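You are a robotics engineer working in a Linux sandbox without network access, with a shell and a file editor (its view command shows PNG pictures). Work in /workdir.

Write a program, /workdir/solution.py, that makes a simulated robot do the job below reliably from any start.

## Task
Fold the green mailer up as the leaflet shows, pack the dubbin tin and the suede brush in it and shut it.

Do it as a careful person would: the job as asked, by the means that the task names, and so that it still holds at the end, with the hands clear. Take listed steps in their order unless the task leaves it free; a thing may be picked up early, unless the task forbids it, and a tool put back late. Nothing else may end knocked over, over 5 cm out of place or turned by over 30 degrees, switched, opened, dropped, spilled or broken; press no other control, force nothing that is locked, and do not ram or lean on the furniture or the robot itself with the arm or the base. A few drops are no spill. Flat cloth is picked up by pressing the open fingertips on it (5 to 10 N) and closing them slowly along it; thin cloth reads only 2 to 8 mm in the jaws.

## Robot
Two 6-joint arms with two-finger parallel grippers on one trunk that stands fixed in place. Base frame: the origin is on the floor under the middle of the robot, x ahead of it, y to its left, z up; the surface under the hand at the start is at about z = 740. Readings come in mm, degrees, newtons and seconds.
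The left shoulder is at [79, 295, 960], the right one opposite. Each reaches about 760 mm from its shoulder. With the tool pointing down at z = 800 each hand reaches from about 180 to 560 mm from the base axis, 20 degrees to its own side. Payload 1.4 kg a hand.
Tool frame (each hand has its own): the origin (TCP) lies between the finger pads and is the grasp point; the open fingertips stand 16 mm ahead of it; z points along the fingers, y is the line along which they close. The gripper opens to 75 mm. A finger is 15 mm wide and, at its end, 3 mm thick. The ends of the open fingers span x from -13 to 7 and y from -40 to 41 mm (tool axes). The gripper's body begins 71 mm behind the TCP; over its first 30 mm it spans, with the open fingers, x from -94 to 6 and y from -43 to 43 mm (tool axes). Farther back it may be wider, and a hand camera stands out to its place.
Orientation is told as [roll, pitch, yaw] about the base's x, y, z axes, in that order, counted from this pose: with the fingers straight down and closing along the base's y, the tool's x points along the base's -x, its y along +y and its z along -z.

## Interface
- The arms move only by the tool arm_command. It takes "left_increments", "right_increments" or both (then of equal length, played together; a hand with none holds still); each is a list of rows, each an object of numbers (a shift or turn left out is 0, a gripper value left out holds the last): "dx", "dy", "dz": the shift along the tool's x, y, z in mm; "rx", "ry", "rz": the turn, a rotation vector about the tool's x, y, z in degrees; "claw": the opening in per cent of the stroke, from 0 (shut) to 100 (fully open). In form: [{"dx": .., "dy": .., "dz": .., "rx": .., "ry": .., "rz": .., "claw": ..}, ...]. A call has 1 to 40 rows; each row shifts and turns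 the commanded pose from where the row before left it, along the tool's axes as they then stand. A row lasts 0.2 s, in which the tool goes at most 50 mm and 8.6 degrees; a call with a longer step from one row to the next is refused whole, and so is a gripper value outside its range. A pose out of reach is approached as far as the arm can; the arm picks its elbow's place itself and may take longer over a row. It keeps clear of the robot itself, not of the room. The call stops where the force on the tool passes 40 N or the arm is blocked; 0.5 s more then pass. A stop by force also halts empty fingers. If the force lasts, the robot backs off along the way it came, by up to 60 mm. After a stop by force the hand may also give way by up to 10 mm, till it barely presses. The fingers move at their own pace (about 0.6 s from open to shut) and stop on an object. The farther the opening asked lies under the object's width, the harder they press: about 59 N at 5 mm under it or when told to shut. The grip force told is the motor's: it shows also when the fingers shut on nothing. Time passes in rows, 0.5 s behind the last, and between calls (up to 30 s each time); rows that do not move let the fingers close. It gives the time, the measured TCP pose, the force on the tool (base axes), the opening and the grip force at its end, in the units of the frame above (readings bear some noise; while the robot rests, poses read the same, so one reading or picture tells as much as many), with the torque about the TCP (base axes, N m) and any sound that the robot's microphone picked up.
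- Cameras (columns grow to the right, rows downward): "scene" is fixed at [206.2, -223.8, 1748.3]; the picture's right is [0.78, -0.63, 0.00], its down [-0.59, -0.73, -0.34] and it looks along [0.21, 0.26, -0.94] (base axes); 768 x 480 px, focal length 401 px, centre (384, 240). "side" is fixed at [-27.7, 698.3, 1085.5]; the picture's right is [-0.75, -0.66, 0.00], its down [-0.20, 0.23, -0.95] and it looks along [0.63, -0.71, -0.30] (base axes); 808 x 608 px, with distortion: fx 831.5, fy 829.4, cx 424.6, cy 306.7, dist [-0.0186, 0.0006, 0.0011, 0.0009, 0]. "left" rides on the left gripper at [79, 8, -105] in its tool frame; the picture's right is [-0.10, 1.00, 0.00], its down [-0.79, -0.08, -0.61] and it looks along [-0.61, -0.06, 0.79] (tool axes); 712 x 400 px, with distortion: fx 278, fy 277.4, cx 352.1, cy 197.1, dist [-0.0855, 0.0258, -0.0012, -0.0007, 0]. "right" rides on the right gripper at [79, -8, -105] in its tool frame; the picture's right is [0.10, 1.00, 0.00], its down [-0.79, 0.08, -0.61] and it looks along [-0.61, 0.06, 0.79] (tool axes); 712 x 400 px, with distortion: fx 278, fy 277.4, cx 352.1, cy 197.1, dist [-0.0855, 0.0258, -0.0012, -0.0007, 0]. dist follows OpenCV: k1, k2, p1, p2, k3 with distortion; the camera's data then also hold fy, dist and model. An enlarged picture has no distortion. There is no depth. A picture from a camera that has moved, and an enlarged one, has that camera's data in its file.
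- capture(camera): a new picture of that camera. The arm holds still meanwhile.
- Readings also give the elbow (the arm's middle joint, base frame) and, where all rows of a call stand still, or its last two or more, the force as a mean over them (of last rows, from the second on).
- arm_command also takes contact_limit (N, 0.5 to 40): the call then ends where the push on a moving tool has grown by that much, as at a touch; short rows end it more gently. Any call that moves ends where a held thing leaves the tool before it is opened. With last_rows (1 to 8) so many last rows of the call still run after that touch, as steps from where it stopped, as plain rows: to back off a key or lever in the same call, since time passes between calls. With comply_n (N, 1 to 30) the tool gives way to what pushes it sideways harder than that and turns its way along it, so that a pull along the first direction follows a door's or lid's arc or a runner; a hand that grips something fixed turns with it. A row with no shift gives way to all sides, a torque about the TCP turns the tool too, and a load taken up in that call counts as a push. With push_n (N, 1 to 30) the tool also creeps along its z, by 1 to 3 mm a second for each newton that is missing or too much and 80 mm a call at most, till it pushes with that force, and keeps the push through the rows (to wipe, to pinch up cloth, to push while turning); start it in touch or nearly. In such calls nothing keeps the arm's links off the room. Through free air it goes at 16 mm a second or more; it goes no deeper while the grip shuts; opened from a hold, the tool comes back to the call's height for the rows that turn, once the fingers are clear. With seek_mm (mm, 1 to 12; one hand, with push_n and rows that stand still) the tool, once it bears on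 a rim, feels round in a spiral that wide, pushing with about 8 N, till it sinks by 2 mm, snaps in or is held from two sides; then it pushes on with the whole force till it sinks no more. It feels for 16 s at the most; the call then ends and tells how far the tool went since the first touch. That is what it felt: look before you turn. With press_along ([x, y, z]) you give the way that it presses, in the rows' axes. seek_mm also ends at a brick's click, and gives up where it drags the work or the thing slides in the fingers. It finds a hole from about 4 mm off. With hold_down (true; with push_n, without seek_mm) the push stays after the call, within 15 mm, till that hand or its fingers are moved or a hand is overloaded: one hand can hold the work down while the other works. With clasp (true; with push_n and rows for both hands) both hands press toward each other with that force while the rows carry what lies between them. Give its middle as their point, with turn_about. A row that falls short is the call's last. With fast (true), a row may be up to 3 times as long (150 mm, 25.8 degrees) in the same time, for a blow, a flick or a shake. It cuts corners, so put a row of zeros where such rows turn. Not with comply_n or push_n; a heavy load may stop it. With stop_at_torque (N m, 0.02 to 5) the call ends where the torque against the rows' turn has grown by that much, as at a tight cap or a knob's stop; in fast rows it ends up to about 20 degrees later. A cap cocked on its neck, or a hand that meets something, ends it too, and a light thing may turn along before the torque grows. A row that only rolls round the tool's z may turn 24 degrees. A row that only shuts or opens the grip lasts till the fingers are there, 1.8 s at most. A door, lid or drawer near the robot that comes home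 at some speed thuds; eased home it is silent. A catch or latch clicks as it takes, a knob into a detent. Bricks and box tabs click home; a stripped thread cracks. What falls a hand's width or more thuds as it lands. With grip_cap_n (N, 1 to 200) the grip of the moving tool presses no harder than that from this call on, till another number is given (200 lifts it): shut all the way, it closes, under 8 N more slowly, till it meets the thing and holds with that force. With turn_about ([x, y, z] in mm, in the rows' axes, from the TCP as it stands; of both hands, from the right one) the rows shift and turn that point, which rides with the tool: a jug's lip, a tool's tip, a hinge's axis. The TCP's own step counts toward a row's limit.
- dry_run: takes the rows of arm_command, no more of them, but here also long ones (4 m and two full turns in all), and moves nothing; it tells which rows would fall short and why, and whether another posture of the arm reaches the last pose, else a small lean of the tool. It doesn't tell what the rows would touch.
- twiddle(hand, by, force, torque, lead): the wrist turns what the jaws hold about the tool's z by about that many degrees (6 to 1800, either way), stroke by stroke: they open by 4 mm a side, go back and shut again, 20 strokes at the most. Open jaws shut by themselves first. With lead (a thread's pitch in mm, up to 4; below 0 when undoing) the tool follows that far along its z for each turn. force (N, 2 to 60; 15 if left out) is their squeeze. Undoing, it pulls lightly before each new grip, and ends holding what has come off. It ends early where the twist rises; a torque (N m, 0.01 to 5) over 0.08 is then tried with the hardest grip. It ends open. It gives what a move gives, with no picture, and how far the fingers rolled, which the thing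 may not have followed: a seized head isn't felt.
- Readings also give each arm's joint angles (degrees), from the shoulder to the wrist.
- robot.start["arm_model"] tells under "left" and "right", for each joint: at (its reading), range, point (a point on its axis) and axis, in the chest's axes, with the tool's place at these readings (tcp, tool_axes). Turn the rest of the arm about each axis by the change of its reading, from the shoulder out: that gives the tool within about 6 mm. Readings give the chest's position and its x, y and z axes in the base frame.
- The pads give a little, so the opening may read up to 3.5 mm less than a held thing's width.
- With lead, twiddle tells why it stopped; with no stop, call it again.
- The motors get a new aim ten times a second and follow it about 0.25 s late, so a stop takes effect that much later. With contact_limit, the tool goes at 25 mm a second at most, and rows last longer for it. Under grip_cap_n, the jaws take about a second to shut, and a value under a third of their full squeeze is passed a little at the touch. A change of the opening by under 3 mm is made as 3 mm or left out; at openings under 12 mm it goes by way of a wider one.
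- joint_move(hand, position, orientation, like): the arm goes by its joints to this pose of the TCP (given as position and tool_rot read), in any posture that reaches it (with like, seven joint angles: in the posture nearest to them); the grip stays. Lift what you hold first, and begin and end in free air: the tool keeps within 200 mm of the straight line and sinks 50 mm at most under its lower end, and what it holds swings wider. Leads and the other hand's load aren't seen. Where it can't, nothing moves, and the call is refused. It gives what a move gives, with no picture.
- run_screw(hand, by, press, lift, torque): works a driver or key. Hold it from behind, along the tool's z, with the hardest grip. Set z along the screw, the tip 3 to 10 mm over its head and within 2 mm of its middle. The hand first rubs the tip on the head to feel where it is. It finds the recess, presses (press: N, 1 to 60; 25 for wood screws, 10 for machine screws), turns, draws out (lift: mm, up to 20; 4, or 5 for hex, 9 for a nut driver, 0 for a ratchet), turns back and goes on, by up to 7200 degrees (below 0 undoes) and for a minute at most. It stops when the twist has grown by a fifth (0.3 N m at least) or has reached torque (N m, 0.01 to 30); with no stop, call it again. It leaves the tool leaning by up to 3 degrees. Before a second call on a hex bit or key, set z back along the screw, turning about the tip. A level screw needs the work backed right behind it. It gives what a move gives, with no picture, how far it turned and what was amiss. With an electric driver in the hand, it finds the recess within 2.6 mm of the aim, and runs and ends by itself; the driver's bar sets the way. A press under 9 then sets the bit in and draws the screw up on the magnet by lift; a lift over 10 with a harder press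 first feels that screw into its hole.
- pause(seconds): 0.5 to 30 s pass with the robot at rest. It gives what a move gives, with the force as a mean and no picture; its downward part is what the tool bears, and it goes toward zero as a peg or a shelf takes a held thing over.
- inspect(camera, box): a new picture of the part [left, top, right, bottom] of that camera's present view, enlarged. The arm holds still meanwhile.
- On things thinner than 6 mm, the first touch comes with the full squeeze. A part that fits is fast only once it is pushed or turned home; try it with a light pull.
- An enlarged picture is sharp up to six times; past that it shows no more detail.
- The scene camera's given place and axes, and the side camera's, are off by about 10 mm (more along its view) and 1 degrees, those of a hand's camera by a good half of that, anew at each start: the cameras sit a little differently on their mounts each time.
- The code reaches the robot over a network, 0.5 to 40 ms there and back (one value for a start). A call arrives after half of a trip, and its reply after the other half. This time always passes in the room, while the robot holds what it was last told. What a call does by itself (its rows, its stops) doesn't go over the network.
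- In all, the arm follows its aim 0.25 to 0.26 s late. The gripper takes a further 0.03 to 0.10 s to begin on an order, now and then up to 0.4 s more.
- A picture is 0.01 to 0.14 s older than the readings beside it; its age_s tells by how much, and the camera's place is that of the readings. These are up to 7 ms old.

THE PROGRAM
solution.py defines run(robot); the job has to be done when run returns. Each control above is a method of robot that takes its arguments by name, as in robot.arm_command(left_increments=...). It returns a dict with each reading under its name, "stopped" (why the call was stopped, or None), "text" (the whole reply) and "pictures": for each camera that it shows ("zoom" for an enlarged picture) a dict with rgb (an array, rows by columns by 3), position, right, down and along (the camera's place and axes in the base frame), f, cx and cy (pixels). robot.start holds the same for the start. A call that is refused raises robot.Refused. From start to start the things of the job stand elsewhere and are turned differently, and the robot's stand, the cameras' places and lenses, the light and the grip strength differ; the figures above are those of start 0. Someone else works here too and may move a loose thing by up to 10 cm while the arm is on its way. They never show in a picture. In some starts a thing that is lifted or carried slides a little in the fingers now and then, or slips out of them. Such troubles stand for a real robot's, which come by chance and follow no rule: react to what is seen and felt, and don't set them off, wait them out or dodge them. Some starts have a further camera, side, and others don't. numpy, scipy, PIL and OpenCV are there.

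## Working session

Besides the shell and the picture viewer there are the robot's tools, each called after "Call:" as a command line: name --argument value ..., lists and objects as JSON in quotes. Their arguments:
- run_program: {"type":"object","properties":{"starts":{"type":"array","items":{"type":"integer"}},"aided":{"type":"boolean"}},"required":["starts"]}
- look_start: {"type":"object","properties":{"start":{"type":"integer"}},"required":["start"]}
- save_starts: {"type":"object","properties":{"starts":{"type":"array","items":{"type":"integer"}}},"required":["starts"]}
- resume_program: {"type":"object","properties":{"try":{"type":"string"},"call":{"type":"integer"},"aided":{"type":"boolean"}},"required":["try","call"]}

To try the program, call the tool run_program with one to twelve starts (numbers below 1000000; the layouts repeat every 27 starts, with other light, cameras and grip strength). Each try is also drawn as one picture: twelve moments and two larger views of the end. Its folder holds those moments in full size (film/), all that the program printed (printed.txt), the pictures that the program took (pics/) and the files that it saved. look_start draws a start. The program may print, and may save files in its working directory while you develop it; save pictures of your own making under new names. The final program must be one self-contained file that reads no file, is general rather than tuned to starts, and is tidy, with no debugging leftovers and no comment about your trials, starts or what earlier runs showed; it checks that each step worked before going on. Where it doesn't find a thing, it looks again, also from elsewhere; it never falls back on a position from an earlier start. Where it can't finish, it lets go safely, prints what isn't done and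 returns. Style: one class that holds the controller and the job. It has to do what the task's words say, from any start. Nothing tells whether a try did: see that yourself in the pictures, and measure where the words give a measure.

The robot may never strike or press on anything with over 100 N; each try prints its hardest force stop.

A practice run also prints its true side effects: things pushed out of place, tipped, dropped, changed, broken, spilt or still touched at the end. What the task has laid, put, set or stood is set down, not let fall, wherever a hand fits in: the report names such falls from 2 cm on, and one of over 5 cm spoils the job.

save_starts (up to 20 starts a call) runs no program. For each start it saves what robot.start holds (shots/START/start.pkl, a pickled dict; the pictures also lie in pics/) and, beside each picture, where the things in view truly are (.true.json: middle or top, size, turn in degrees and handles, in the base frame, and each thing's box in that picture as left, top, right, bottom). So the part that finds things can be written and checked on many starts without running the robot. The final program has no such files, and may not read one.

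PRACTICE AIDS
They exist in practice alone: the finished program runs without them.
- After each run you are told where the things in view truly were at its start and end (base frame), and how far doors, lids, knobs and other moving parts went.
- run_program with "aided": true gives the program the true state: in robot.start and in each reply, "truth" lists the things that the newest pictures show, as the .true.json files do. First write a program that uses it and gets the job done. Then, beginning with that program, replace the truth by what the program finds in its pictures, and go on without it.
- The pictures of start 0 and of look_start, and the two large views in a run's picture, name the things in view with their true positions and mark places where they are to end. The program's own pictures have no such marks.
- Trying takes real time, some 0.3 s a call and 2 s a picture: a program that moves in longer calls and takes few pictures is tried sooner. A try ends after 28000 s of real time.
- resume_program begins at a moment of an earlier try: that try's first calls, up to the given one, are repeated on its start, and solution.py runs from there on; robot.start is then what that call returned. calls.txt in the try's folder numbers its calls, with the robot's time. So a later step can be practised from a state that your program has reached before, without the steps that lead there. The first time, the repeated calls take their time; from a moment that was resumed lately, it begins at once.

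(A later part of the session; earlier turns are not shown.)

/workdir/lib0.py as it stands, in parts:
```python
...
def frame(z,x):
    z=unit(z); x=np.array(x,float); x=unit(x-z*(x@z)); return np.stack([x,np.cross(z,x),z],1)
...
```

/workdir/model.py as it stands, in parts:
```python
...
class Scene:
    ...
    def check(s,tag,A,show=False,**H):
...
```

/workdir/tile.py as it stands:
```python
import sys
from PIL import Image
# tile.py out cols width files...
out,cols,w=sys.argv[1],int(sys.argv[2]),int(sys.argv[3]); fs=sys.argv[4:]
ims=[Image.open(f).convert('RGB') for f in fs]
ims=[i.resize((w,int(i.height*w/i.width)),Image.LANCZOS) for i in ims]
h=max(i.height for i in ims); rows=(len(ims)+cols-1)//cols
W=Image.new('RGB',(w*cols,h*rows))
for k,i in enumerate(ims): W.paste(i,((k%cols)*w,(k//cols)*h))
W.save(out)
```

View /workdir/v/m.png

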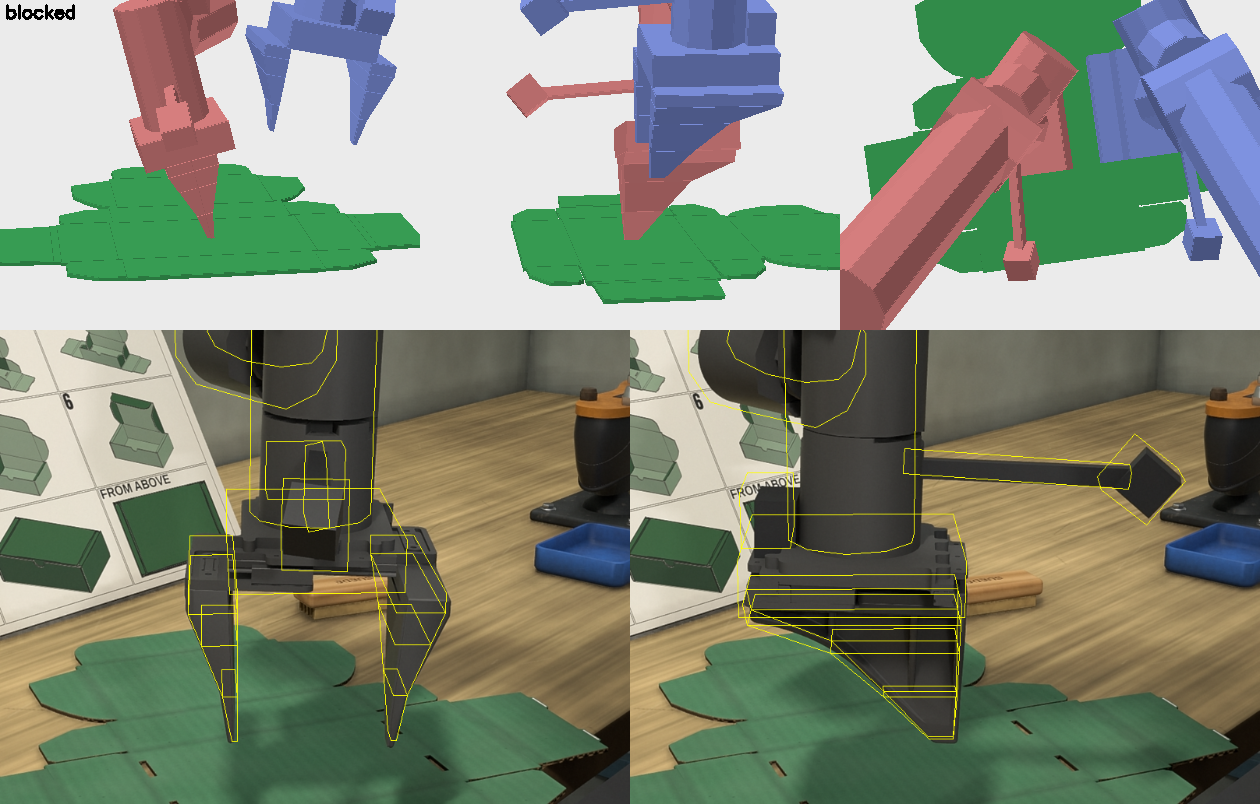

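```bash
cd /workdir
cat >> lib0.py <<'E'
def lean(az,tilt,cam=-90):
    a,t,c=np.radians([az,tilt,cam])
    z=-np.array([np.sin(t)*np.cos(a),np.sin(t)*np.sin(a),np.cos(t)])
    ax=np.array([-np.sin(a),np.cos(a),0.])
    return frame(z,Rot.from_rotvec(ax*t).apply([np.cos(c),np.sin(c),0]))
def mR(R): return np.diag([-1.,1,1])@R@np.diag([1.,-1,1])
OUT=np.array([0,-37.5,16.])
E
cat > t1.py <<'E'
from model import *
for xc in (430,):
    S=Scene(xc,0)
    HB=([-45,-25,3],lean(215,50,-90),0)
    S.check('winglift',{},0,left=HB,right=([122,160,0],lean(0,27),75,OUT))
    S.check('under',dict(B=14,lid=9,rw=30),1,left=HB,right=([65,150,5],lean(0,55),0))
    S.check('B60',dict(B=60,lid=5,rw=20),0,left=HB,right=([55,80,30],lean(0,55),0))
    S.check('B140',dict(B=140,lid=5,rw=15),1,left=HB,right=([50,28,32],lean(0,45),0))
    HF=([-55,15,3],lean(195,35,-90),0)
    S.check('Flift',dict(B=80),0,left=HF,right=([50,-106,0],lean(-90,27,0),75,OUT))
    S.check('F140',dict(B=80,F=140),1,left=HF,right=([50,-25,27],lean(-90,35,0),75,OUT))
E
python3 t1.py
```

```text
winglift
  l q=[ 24  39 133 -38  67  34]  low=23cam f+0/base:1 f-0/base:2
  r q=[13 92  2 76 64 16] UNREACH 33 low=66body f-0/rw:5
  LR []
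under
  l q=[ 24  39 133 -38  67  34]  low=23cam f+0/base:1 f-0/base:2
  r q=[  9 100   2  63  36  17] UNREACH 14 low=15body f+1/rw:0 body/rw:5 f+0/lid:7 f-1/rw:11 f-0/lid:13
  LR []
B60
  l q=[ 24  39 133 -38  67  34]  low=23cam f+0/base:1 f-0/base:2
  r q=[11 66 66 33 36 19]  low=40body body/rw:0 f+0/B:0 f+0/lid:0 f+1/rw:0 f-0/B:0 f-0/lid:0 f-1/rbe:0 f-1/rw:0 f+1/rbe:7
  LR []
B140
  l q=[ 24  39 133 -38  67  34]  low=23cam body/lid:0 body/lw:0 f+1/lw:0 f-1/lid:0 f-1/lw:0 motor/lw:0 body/tuck:1 f+0/base:1 f+1/lid:1 f-0/base:2
  r q=[15 54 85 27 47 21]  low=57body f-0/B:3 f+0/B:4 f-0/lid:6 f+0/lid:7 f-0/rw:12
  LR []
Flift
  l q=[19 47 99 12 62 25]  low=42body body/lid:0 body/lw:0 f+1/B:0 f+1/lbe:0 f+2/lw:0 f-1/B:0 f-1/lw:0 f-2/lid:0 motor/lw:0 plug/lw:0 f+0/base:2 f-1/lbe:2 f-0/base:3 f+1/lid:6
  r q=[ 63  37 125   5 114 -29]  low=32body f-0/F:5
  LR []
F140
  l q=[19 47 99 12 62 25]  low=42body body/lid:0 body/lw:0 f+1/B:0 f+1/lbe:0 f+2/lw:0 f-1/B:0 f-1/lw:0 f-2/lid:0 motor/lw:0 plug/lw:0 f+0/base:2 f-1/lbe:2 f-0/base:3 f+1/lid:6
  r q=[ 54  38 119   0 118 -41]  low=44body f-0/F:3
  LR [(46, 'body', 'f-2'), (46, 'body', 'f-3')]
```

View /workdir/v/m.png

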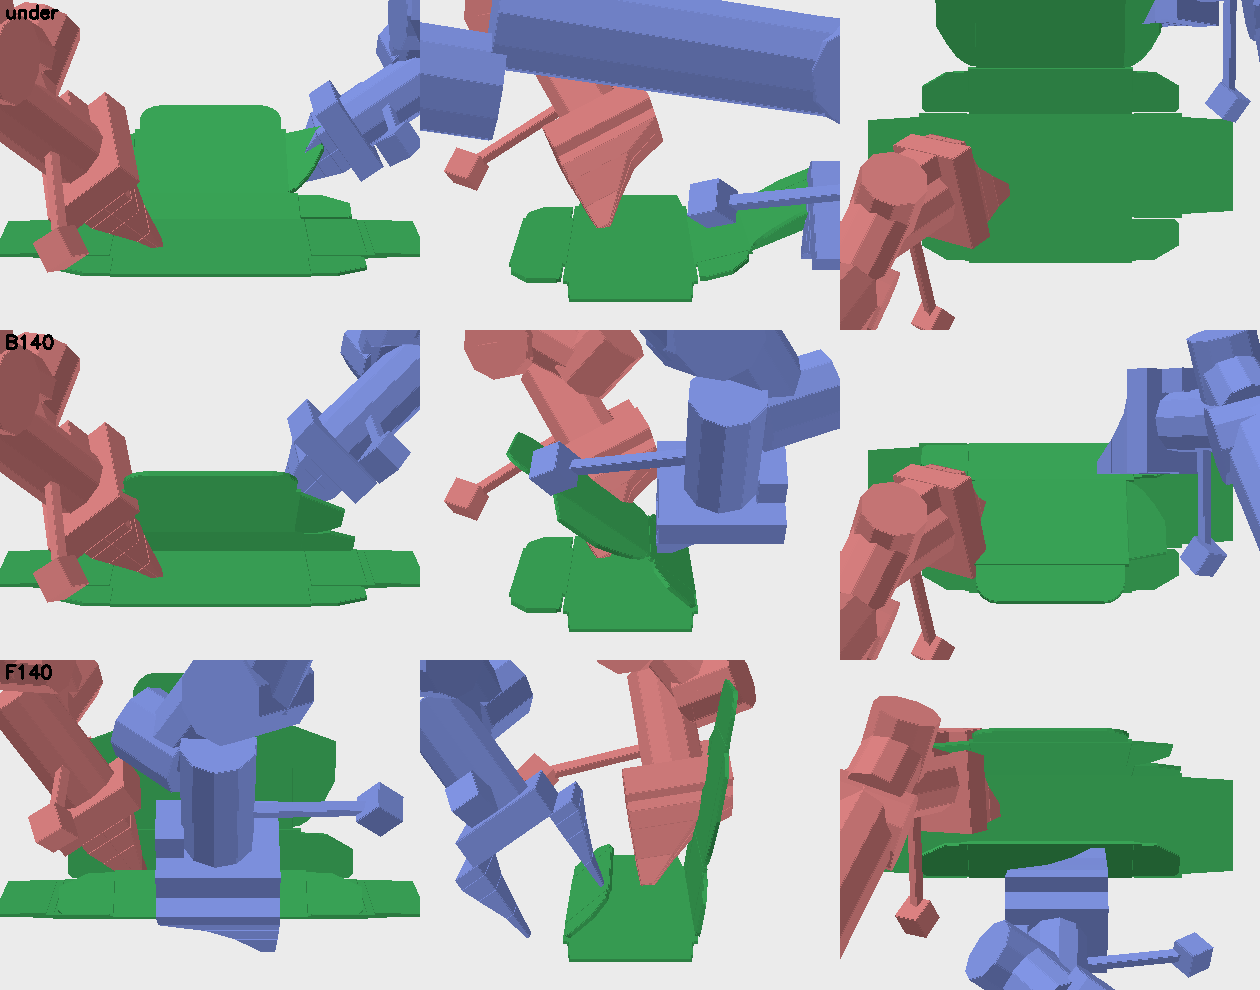

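```bash
cd /workdir && ls && cat lib0.py
```

```text
e1.py
e2.py
geo0.py
geo1.py
lay.py
lib0.py
model.py
pics
rect.py
runs
shots
show.sh
solution.py
start0
t1.py
tile.py
v
import numpy as np, pickle, time
import cv2
from PIL import Image
from scipy.spatial.transform import Rotation as Rot
np.set_printoptions(precision=1,suppress=True,linewidth=200)
R0=np.diag([-1.,1,-1])
def rpy(r,p,y): return Rot.from_euler('xyz',[r,p,y],degrees=True).as_matrix()@R0
def torpy(R): return Rot.from_matrix(R@R0).as_euler('xyz',degrees=True)
class Dev:
    def __init__(s,robot):
        s.r=robot; s.last=robot.start; s.log=[]
        s.cmd={h:s.pose(h) for h in('left','right')}
    def pose(s,h): return np.array(s.last[h+'_position'],float),rpy(*s.last[h+'_tool_rot'])
    def rows(s,h,p,R,n=None,claw=None,step=30):
        p0,Ra=s.cmd[h]; p=np.array(p,float)
        rv=Rot.from_matrix(Ra.T@R).as_rotvec(degrees=True)
        n=n or max(1,int(np.ceil(max(np.linalg.norm(p-p0)/step,np.linalg.norm(rv)/7))))
        out=[];Rc=Ra
        for i in range(n):
            d=Rc.T@(p-p0)/n
            row=dict(dx=d[0],dy=d[1],dz=d[2],rx=rv[0]/n,ry=rv[1]/n,rz=rv[2]/n)
            row={k:float(v) for k,v in row.items()}
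            if claw is not None: row['claw']=claw
            out.append(row); Rc=Rc@Rot.from_rotvec(rv/n,degrees=True).as_matrix()
        s.cmd[h]=(p,R)
        return out
    def go(s,h,p,R=None,n=None,claw=None,step=30,**kw):
        R=s.cmd[h][1] if R is None else R
        t=time.time()
        s.last=s.r.arm_command(**{h+'_increments':s.rows(h,p,R,n,claw,step)},**kw)
        q,Q=s.pose(h)
        print(h,'cmd',np.array(p,float),torpy(R),'err',q-p,Rot.from_matrix(Q@R.T).as_rotvec(degrees=True),'F',s.last[h+'_contact_force'],'op',s.last[h+'_opening'],s.last['stopped'],'t',s.last['t'],list(s.last['pictures']),round(time.time()-t,2))
        return s.last
    def snap(s,cam,name,box=None):
        r=s.r.capture(camera=cam) if box is None else s.r.inspect(camera=cam,box=[int(b) for b in box])
        p=r['pictures'][cam if box is None else 'zoom']
        Image.fromarray(p['rgb']).save(name+'.png')
        pickle.dump((p,{k:v for k,v in s.last.items() if k!='pictures'},r.get('truth')),open(name+'.pkl','wb'))
        return r
def proj(p,P):
    d=np.asarray(P,float)-p['position']; z=d@p['along']
    return np.stack([p['cx']+p['f']*(d@p['right'])/z,p['cy']+p['f']*(d@p['down'])/z],-1)
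def unit(v): v=np.array(v,float); return v/np.linalg.norm(v)
def Rz(a): return Rot.from_euler('z',a,degrees=True).as_matrix()
def frame(z,x):
    z=unit(z); x=np.array(x,float); x=unit(x-z*(x@z)); return np.stack([x,np.cross(z,x),z],1)
TIP=np.array([0,0,16.])
SHORT={'front wall':'F','back wall':'B','left front ear':'lfe','right front ear':'rfe','left back ear':'lbe','right back ear':'rbe','left outer wall':'LO','right outer wall':'RO','left wall top':'LT','right wall top':'RT','left inner wall':'LI','right inner wall':'RI','lid':'lid','tuck flap':'tuck','left lid wing':'lw','right lid wing':'rw'}
class Exp(Dev):
    pt={'left':TIP,'right':TIP}
    def truth(s):
        return {t['name']:t for t in s.last.get('truth',[])}
    def setM(s):
        m=s.truth()['green mailer']; s.Mc=np.array(m['centre'][:2]+[740.]); s.MR=Rz(m['yaw'])
    def state(s):
        T=s.truth(); m=T.get('green mailer')
        o=f"M{m['centre']} {m['yaw']} t{m['tilt']} " if m else ''
        return o+' '.join(f"{v}={T['green mailer '+k]['now']:.0f}" for k,v in SHORT.items() if 'green mailer '+k in T and abs(T['green mailer '+k]['now'])>0.5)
    def tip(s,h):
        p,R=s.pose(h); return s.MR.T@(p+R@s.pt[h]-s.Mc)
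    def path(s,h,pts,R=None,claw=None,step=30,n=None):
        rows=[]
        if np.ndim(pts[0])==0: pts=[pts]
        for i,p in enumerate(pts):
            Ri=s.cmd[h][1] if R is None else s.MR@(R[i] if isinstance(R,list) else R)
            rows+=s.rows(h,s.Mc+s.MR@np.array(p,float)-Ri@s.pt[h],Ri,n,claw,step)
        return rows
    def mv(s,h,pts,R=None,claw=None,step=30,n=None,tag='',**kw):
        rows=s.path(h,pts,R,claw,step,n)
        for i in range(0,len(rows),40):
            s.last=s.r.arm_command(**{h+'_increments':rows[i:i+40]},**kw)
            if s.last['stopped']: break
        s.report(h,tag)
        if s.last['stopped'] or 'push_n' in kw: s.cmd[h]=(s.pose(h)[0],s.cmd[h][1])
        return s.last
    def report(s,h,tag=''):
        p,R=s.cmd[h]
        print(f"{tag} {h[0]} cmd",s.MR.T@(p+R@s.pt[h]-s.Mc),'at',s.tip(h),'F',s.MR.T@np.array(s.last[h+'_contact_force']),'op',s.last[h+'_opening'],'|',s.state(),'|',(s.last['stopped'] or '')[:50],[(k,v[:150]) for k,v in s.last.items() if 'short' in k])
    def look(s,name,cam='scene',P=(0,30,0),r=260):
        p=s.pics[cam]; W=s.Mc+s.MR@np.array(P,float); c=proj(p,W); k=r*p['f']/((W-p['position'])@p['along'])
        h,w=p['rgb'].shape[:2]; kx=k*w/h
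        rr=s.snap(cam,name,[max(0,c[0]-kx),max(0,c[1]-k),min(w,c[0]+kx),min(h,c[1]+k)])
        return rr
def arc(c,r,a0,a1,n,y=0,sx=1,z0=0):
    return [[sx*(c+r*np.cos(np.radians(a))),y,z0+r*np.sin(np.radians(a))] for a in np.linspace(a0,a1,n)]
def touch(d,h,x,y,R=None,claw=None,z0=40):
    d.mv(h,[[x,y,z0],[x,y,12]],R,claw=claw)
    d.mv(h,[x,y,-15],step=3,contact_limit=4)
    return d.tip(h)[2]
def press(d,h,f=10):
    d.mv(h,d.tip(h),n=2,push_n=f,hold_down=True,press_along=[float(v) for v in d.cmd[h][1].T@[0,0,-1.]])
def ang(d,k):
    n=[a for a,b in SHORT.items() if b==k][0]
    return d.truth().get('green mailer '+n,{'now':np.nan})['now']
def lean(az,tilt,cam=-90):
    a,t,c=np.radians([az,tilt,cam])
    z=-np.array([np.sin(t)*np.cos(a),np.sin(t)*np.sin(a),np.cos(t)])
    ax=np.array([-np.sin(a),np.cos(a),0.])
    return frame(z,Rot.from_rotvec(ax*t).apply([np.cos(c),np.sin(c),0]))
def mR(R): return np.diag([-1.,1,1])@R@np.diag([1.,-1,1])
OUT=np.array([0,-37.5,16.])
```

```bash
cd /workdir && cat model.py && cat t1.py && cat show.sh && cat e2.py && ls runs
```

```text
"""offline kinematics, geometry and viewer"""
import numpy as np, pickle, cv2
from scipy.spatial import ConvexHull
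from lib0 import *
def mir(p): return [(-x,y) for x,y in p][::-1]
def flip(p): return [(x,-y) for x,y in p][::-1]
EAR=[(84.8,56.5),(129.6,56.5),(133.4,60.5),(133.4,83.4),(108.7,97.7),(84.8,99)]
WING=[(76.8,105.3),(84,106.6),(89,109.5),(97,116.2),(106,128.5),(116.6,148.3),(116.6,185.1),(76.8,199.5)]
def rect(x0,x1,y0,y1): return [(x0,y0),(x1,y0),(x1,y1),(x0,y1)]
TK=[(72.3,206.1),(72.3,228),(70.7,235),(66.2,242),(59,247),(51,248.5)]
P={'base':(None,None,None,rect(-88.2,88.2,-53.5,53.5)),
 'F':('base',(0,-53.5),(-1,0),rect(-84.8,84.8,-101,-53.5)),
 'B':('base',(0,53.5),(1,0),rect(-84.8,84.8,53.5,102.6)),
 'lid':('B',(0,102.6),(1,0),rect(-76.8,76.8,102.6,206.1)),
 'tuck':('lid',(0,206.1),(1,0),TK+mir(TK))}
for s,l,m in((1,'r',lambda p:p),(-1,'l',mir)):
    L=l.upper(); ax=(0,-s)
    P[l+'fe']=('F',(s*84.8,0),ax,m(flip(EAR))); P[l+'be']=('B',(s*84.8,0),ax,m(EAR))
    P[L+'O']=('base',(s*88.2,0),ax,m(rect(88.2,137.3,-54,54)))
    P[L+'T']=(L+'O',(s*137.3,0),ax,m(rect(137.3,144,-50.2,50.2)))
    P[L+'I']=(L+'T',(s*144,0),ax,m([(144,-49.7),(189.8,-47),(189.8,47),(144,49.7)]))
    P[l+'w']=('lid',(s*76.8,0),ax,m(WING))
def fk_panels(A):
    T={'base':(np.eye(3),np.zeros(3))}
    for k,(par,pv,ax,poly) in P.items():
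        if par is None: continue
        R=Rot.from_rotvec(np.array([*ax,0.])*A.get(k,0),degrees=True).as_matrix(); c=np.array([*pv,1.5])
        Rp,tp=T[par]; T[k]=(Rp@R,Rp@(c-R@c)+tp)
    return T
def onpanel(A,k,x,y,z=1.5):
    R,t=fk_panels(A)[k]; return R@np.array([x,y,z],float)+t
def mailer_parts(A,Mc,MR):
    out={}
    for k,(R,t) in fk_panels(A).items():
        v=np.array([(x,y,z) for x,y in P[k][3] for z in(0,3)],float)
        out[k]=(v@R.T+t)@MR.T+Mc
    return out
def box(x0,x1,y0,y1,z0,z1): return np.array([(x,y,z) for x in(x0,x1) for y in(y0,y1) for z in(z0,z1)],float)
def cyl(a,b,r,n=10):
    a=np.array(a,float);b=np.array(b,float);F=frame(b-a,[.31,.52,.8]);t=np.arange(n)*2*np.pi/n
    c=r*(np.cos(t)[:,None]*F[:,0]+np.sin(t)[:,None]*F[:,1]); return np.vstack([a+c,b+c])
# finger cross-sections: z, xmin, xmax, thickness
FS=[(16,-7,5,2.6),(-8,-29,6,7),(-34,-54,6,17),(-50,-92,6,23),(-60,-94,6,23)]
def gripper_parts(op,hand):
    o={}
    for s in(1,-1):
        for i in range(len(FS)-1):
            o[f'f{"+" if s>0 else "-"}{i}']=np.array([(x,s*(op/2+y),z) for z,x0,x1,t in FS[i:i+2] for x in(x0,x1) for y in(0,t)],float)
    o['body']=box(-94,6,-41,41,-86,-60)
    o['motor']=cyl((-44,0,-86),(-44,0,-200),30); o['plug']=box(-94,-72,-20,20,-112,-86)
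    cy=8 if hand=='left' else -8
    Rc=np.array([[-.1,1,0],[-.79,-.08,-.61],[-.61,-.06,.79]])
    o['cam']=box(-13,13,-13,13,-26,0)@Rc+[79,cy,-105]
    o['stalk']=cyl((-20,0,-122),(82,cy,-116),6,4)
    return o
AM=pickle.load(open('/workdir/shots/0/start.pkl','rb'))['arm_model']
def fk(hand,q):
    m=AM[hand]; R=np.eye(3); t=np.array([0,0,960.]); Ts=[]
    for i in range(7):
        if i!=2:
            r=Rot.from_rotvec(unit(m['axis'][i])*(q[i]-m['at'][i]),degrees=True).as_matrix(); c=np.array(m['point'][i])
            t=R@(c-r@c)+t; R=R@r
        Ts.append((R,t))
    return R@m['tcp']+t,R@np.array(m['tool_axes']).T,Ts
J=[0,1,3,4,5,6]
def ik(hand,p,Rt,q0=None):
    m=AM[hand]; q=np.array(m['at'] if q0 is None else q0,float); lo,hi=np.array(m['range']).T
    for it in range(150):
        pp,R,Ts=fk(hand,q)
        e=np.r_[p-pp,150*Rot.from_matrix(Rt@R.T).as_rotvec()]
        if np.linalg.norm(e)<.3: break
        Jm=np.zeros((6,6))
        for k,i in enumerate(J):
            a=Ts[i][0]@m['axis'][i]; c=Ts[i][0]@m['point'][i]+Ts[i][1]
            Jm[:,k]=np.r_[np.cross(a,pp-c),150*a]
        dq=np.degrees(np.linalg.solve(Jm.T@Jm+25*np.eye(6),Jm.T@e)); dq*=min(1,15/max(abs(dq).max(),1e-9))
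        q[J]+=dq; q=np.clip(q,lo,hi)
    return q,np.linalg.norm(e)
def arm_parts(hand,p,R,op,q0=None):
    q,e=ik(hand,p,R,q0); m=AM[hand]; _,_,Ts=fk(hand,q)
    c=[Ts[i][0]@m['point'][i]+Ts[i][1] for i in range(7)]; a=[Ts[i][0]@m['axis'][i] for i in range(7)]
    o={k:v@R.T+p for k,v in gripper_parts(op,hand).items()}
    up=unit(np.cross(c[4]-c[3],a[3]))
    o['upper']=cyl(c[1],c[3],38); o['fore']=cyl(c[3]+up*50*np.sign(up[2]),c[4],36); o['wp']=cyl(c[4]-a[4]*38,c[4]+a[4]*38,36)
    w=c[5]-a[5]*((c[5]-c[4])@a[5]); dr=unit(c[5]-w)
    o['wy']=cyl(w+dr*25,w+dr*85,32); o['wl']=cyl(c[4]+dr*20,w+dr*45,30)
    return o,q,e
def dist(A,B,it=40):
    "distance of two convex point sets (Gilbert); 0 if they overlap"
    v=A.mean(0)-B.mean(0)
    for _ in range(it):
        w=A[np.argmin(A@v)]-B[np.argmax(B@v)]; dv=v-w; n=dv@dv
        if n<1e-9 or v@dv<.05*np.linalg.norm(v): break
        v=v-dv*min(1,v@dv/n)
        if v@v<.01: return 0.
    u=unit(v); return max(0,(A@u).min()-(B@u).max(),np.linalg.norm(v)-1.5)
def nearest(a,b,lim=60,skip=()):
    out=[]
    for k,A in a.items():
        ra=np.linalg.norm(A-A.mean(0),axis=1).max()
        for l,B in b.items():
            if l in skip or k in skip: continue
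            if np.linalg.norm(A.mean(0)-B.mean(0))-ra-np.linalg.norm(B-B.mean(0),axis=1).max()>lim: continue
            out.append((round(float(dist(A,B))),k,l))
    return sorted(o for o in out if o[0]<lim)
def render(parts,eye,at,f=900,size=(500,400),up=(0,0,1)):
    eye=np.array(eye,float); z=unit(np.array(at)-eye); x=unit(np.cross(z,up)); y=np.cross(z,x)
    W,H=size; im=np.full((H,W,3),235,np.uint8); zb=np.zeros((H,W)); U,V=np.meshgrid(np.arange(W),np.arange(H))
    for v,col in parts:
        c=(v-eye)@np.stack([x,y,z],1)
        if c[:,2].min()<20: continue
        uv=c[:,:2]/c[:,2:]*f+[W/2,H/2]; h=ConvexHull(c)
        for s,eq in zip(h.simplices,h.equations):
            if eq[3]<=0: continue
            m=np.zeros((H,W),np.uint8); cv2.fillConvexPoly(m,np.round(uv[s]*8).astype(np.int32),1,shift=3); m=m>0
            iz=-(eq[0]*(U[m]-W/2)/f+eq[1]*(V[m]-H/2)/f+eq[2])/eq[3]; iz=np.clip(iz,1/c[s,2].max(),1/c[s,2].min())
            ok=iz>zb[m]; yy,xx=V[m][ok],U[m][ok]; zb[yy,xx]=iz[ok]
            im[yy,xx]=np.array(col)*(.55+.45*abs(eq[:3]@unit([.4,.7,.6])))
    return im
class Scene:
    def __init__(s,xc=420,yc=0,yaw=-90): s.Mc=np.array([xc,yc,740.]); s.MR=Rz(yaw); s.ims=[]
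    def check(s,tag,A,show=False,**H):
        mp=mailer_parts(A,s.Mc,s.MR); arms={}; txt=tag
        for h,(p,R,op,*pt) in H.items():
            Rw=s.MR@R; arms[h],q,e=arm_parts(h,s.Mc+s.MR@np.array(p,float)-Rw@(pt[0] if pt else TIP),Rw,op)
            low=min((v[:,2].min()-740,k) for k,v in arms[h].items() if k[:2] not in('f+','f-'))
            seen=set(); nn=[]
            for d_,a,b in nearest(arms[h],mp,15):
                if (a[:2],b) not in seen: seen.add((a[:2],b)); nn.append(f'{a}/{b}:{d_}')
            txt+=f"\n  {h[0]} q={np.round(q[J]).astype(int)} {'UNREACH %.0f'%e if e>1 else ''} low={low[0]:.0f}{low[1]} "+' '.join(nn)
        if len(arms)==2: txt+=f"\n  LR {nearest(arms['left'],arms['right'])[:2]}"
        print(txt)
        if show:
            parts=[(v,(60,170,90)) for v in mp.values()]+[(v,(220,130,130) if h=='left' else (130,150,230)) for h in arms for v in arms[h].values()]
            c=s.Mc+[0,0,70]
            im=np.hstack([render(parts,c+e,c,1500,(420,330),up) for e,up in(([-1300,0,350],(0,0,1)),([0,-1300,250],(0,0,1)),([0,0,1500],(1,0,0)))])
            cv2.putText(im,tag,(5,18),0,.6,(0,0,0),2); s.ims.append(im); cv2.imwrite('/workdir/v/m.png',np.vstack(s.ims)[...,::-1])
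from model import *
for xc in (430,):
    S=Scene(xc,0)
    HB=([-45,-25,3],lean(215,50,-90),0)
    S.check('winglift',{},0,left=HB,right=([122,160,0],lean(0,27),75,OUT))
    S.check('under',dict(B=14,lid=9,rw=30),1,left=HB,right=([65,150,5],lean(0,55),0))
    S.check('B60',dict(B=60,lid=5,rw=20),0,left=HB,right=([55,80,30],lean(0,55),0))
    S.check('B140',dict(B=140,lid=5,rw=15),1,left=HB,right=([50,28,32],lean(0,45),0))
    HF=([-55,15,3],lean(195,35,-90),0)
    S.check('Flift',dict(B=80),0,left=HF,right=([50,-106,0],lean(-90,27,0),75,OUT))
    S.check('F140',dict(B=80,F=140),1,left=HF,right=([50,-25,27],lean(-90,35,0),75,OUT))
R=$(ls -d runs/* | tail -1); echo $R; grep -v '^$' $R/printed.txt | sed 's/stopped in row.*asked;*/TOUCH/; s/ \[\]$//; s/\.0\b//g' | cut -c1-${1:-200}
ls $R/a*.png >/dev/null 2>&1 && python3 tile.py v/a.png ${2:-2} ${3:-600} $(ls $R/a*.png | sort -V)
def run(robot):
    d=Exp(robot); d.setM()
    print(list(robot.start['pictures']))
    d.mv('left',d.tip('left')+[0,0,20]); 
    touch(d,'left',-60,0,frame([0.5,0,-1],[0,-1,0]),0,30); press(d,'left',20)
    d.pics={c:robot.capture(camera=c)['pictures'][c] for c in ['scene','side']}
    d.snap('right','b')
    RR=frame([-.6,0,-1],[0,-1,0])
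    d.mv('right',[130,0,30],RR)
    for amax,hold in [(150,0),(150,25),(170,0),(185,0),(185,25)]:
        pts=arc(88,38,50,amax,12,z0=5)
        d.mv('right',pts,step=8)
        if amax==185 and not hold: d.snap('right','a0')
        if hold: d.last=robot.pause(seconds=hold); d.report('right')
        d.mv('right',pts[::-1],step=8)
    d.snap('right','a1')
    d.look('a2','side',(60,0,30),120)
    # reverse bend
    d.mv('right',[[170,0,60],[170,0,150],[20,0,150],[20,0,70]],frame([0,0,-1],[0,-1,0]))
    print(d.last['text'][-600:])
    r=robot.joint_move(hand='right',position=[400,-250,900],orientation=[0,0,0])
    print(r['text'])
    print('\n'*3000)
003_start3
004_start0
005_start9
006_start9
007_start9
008_start9
009_start9
```

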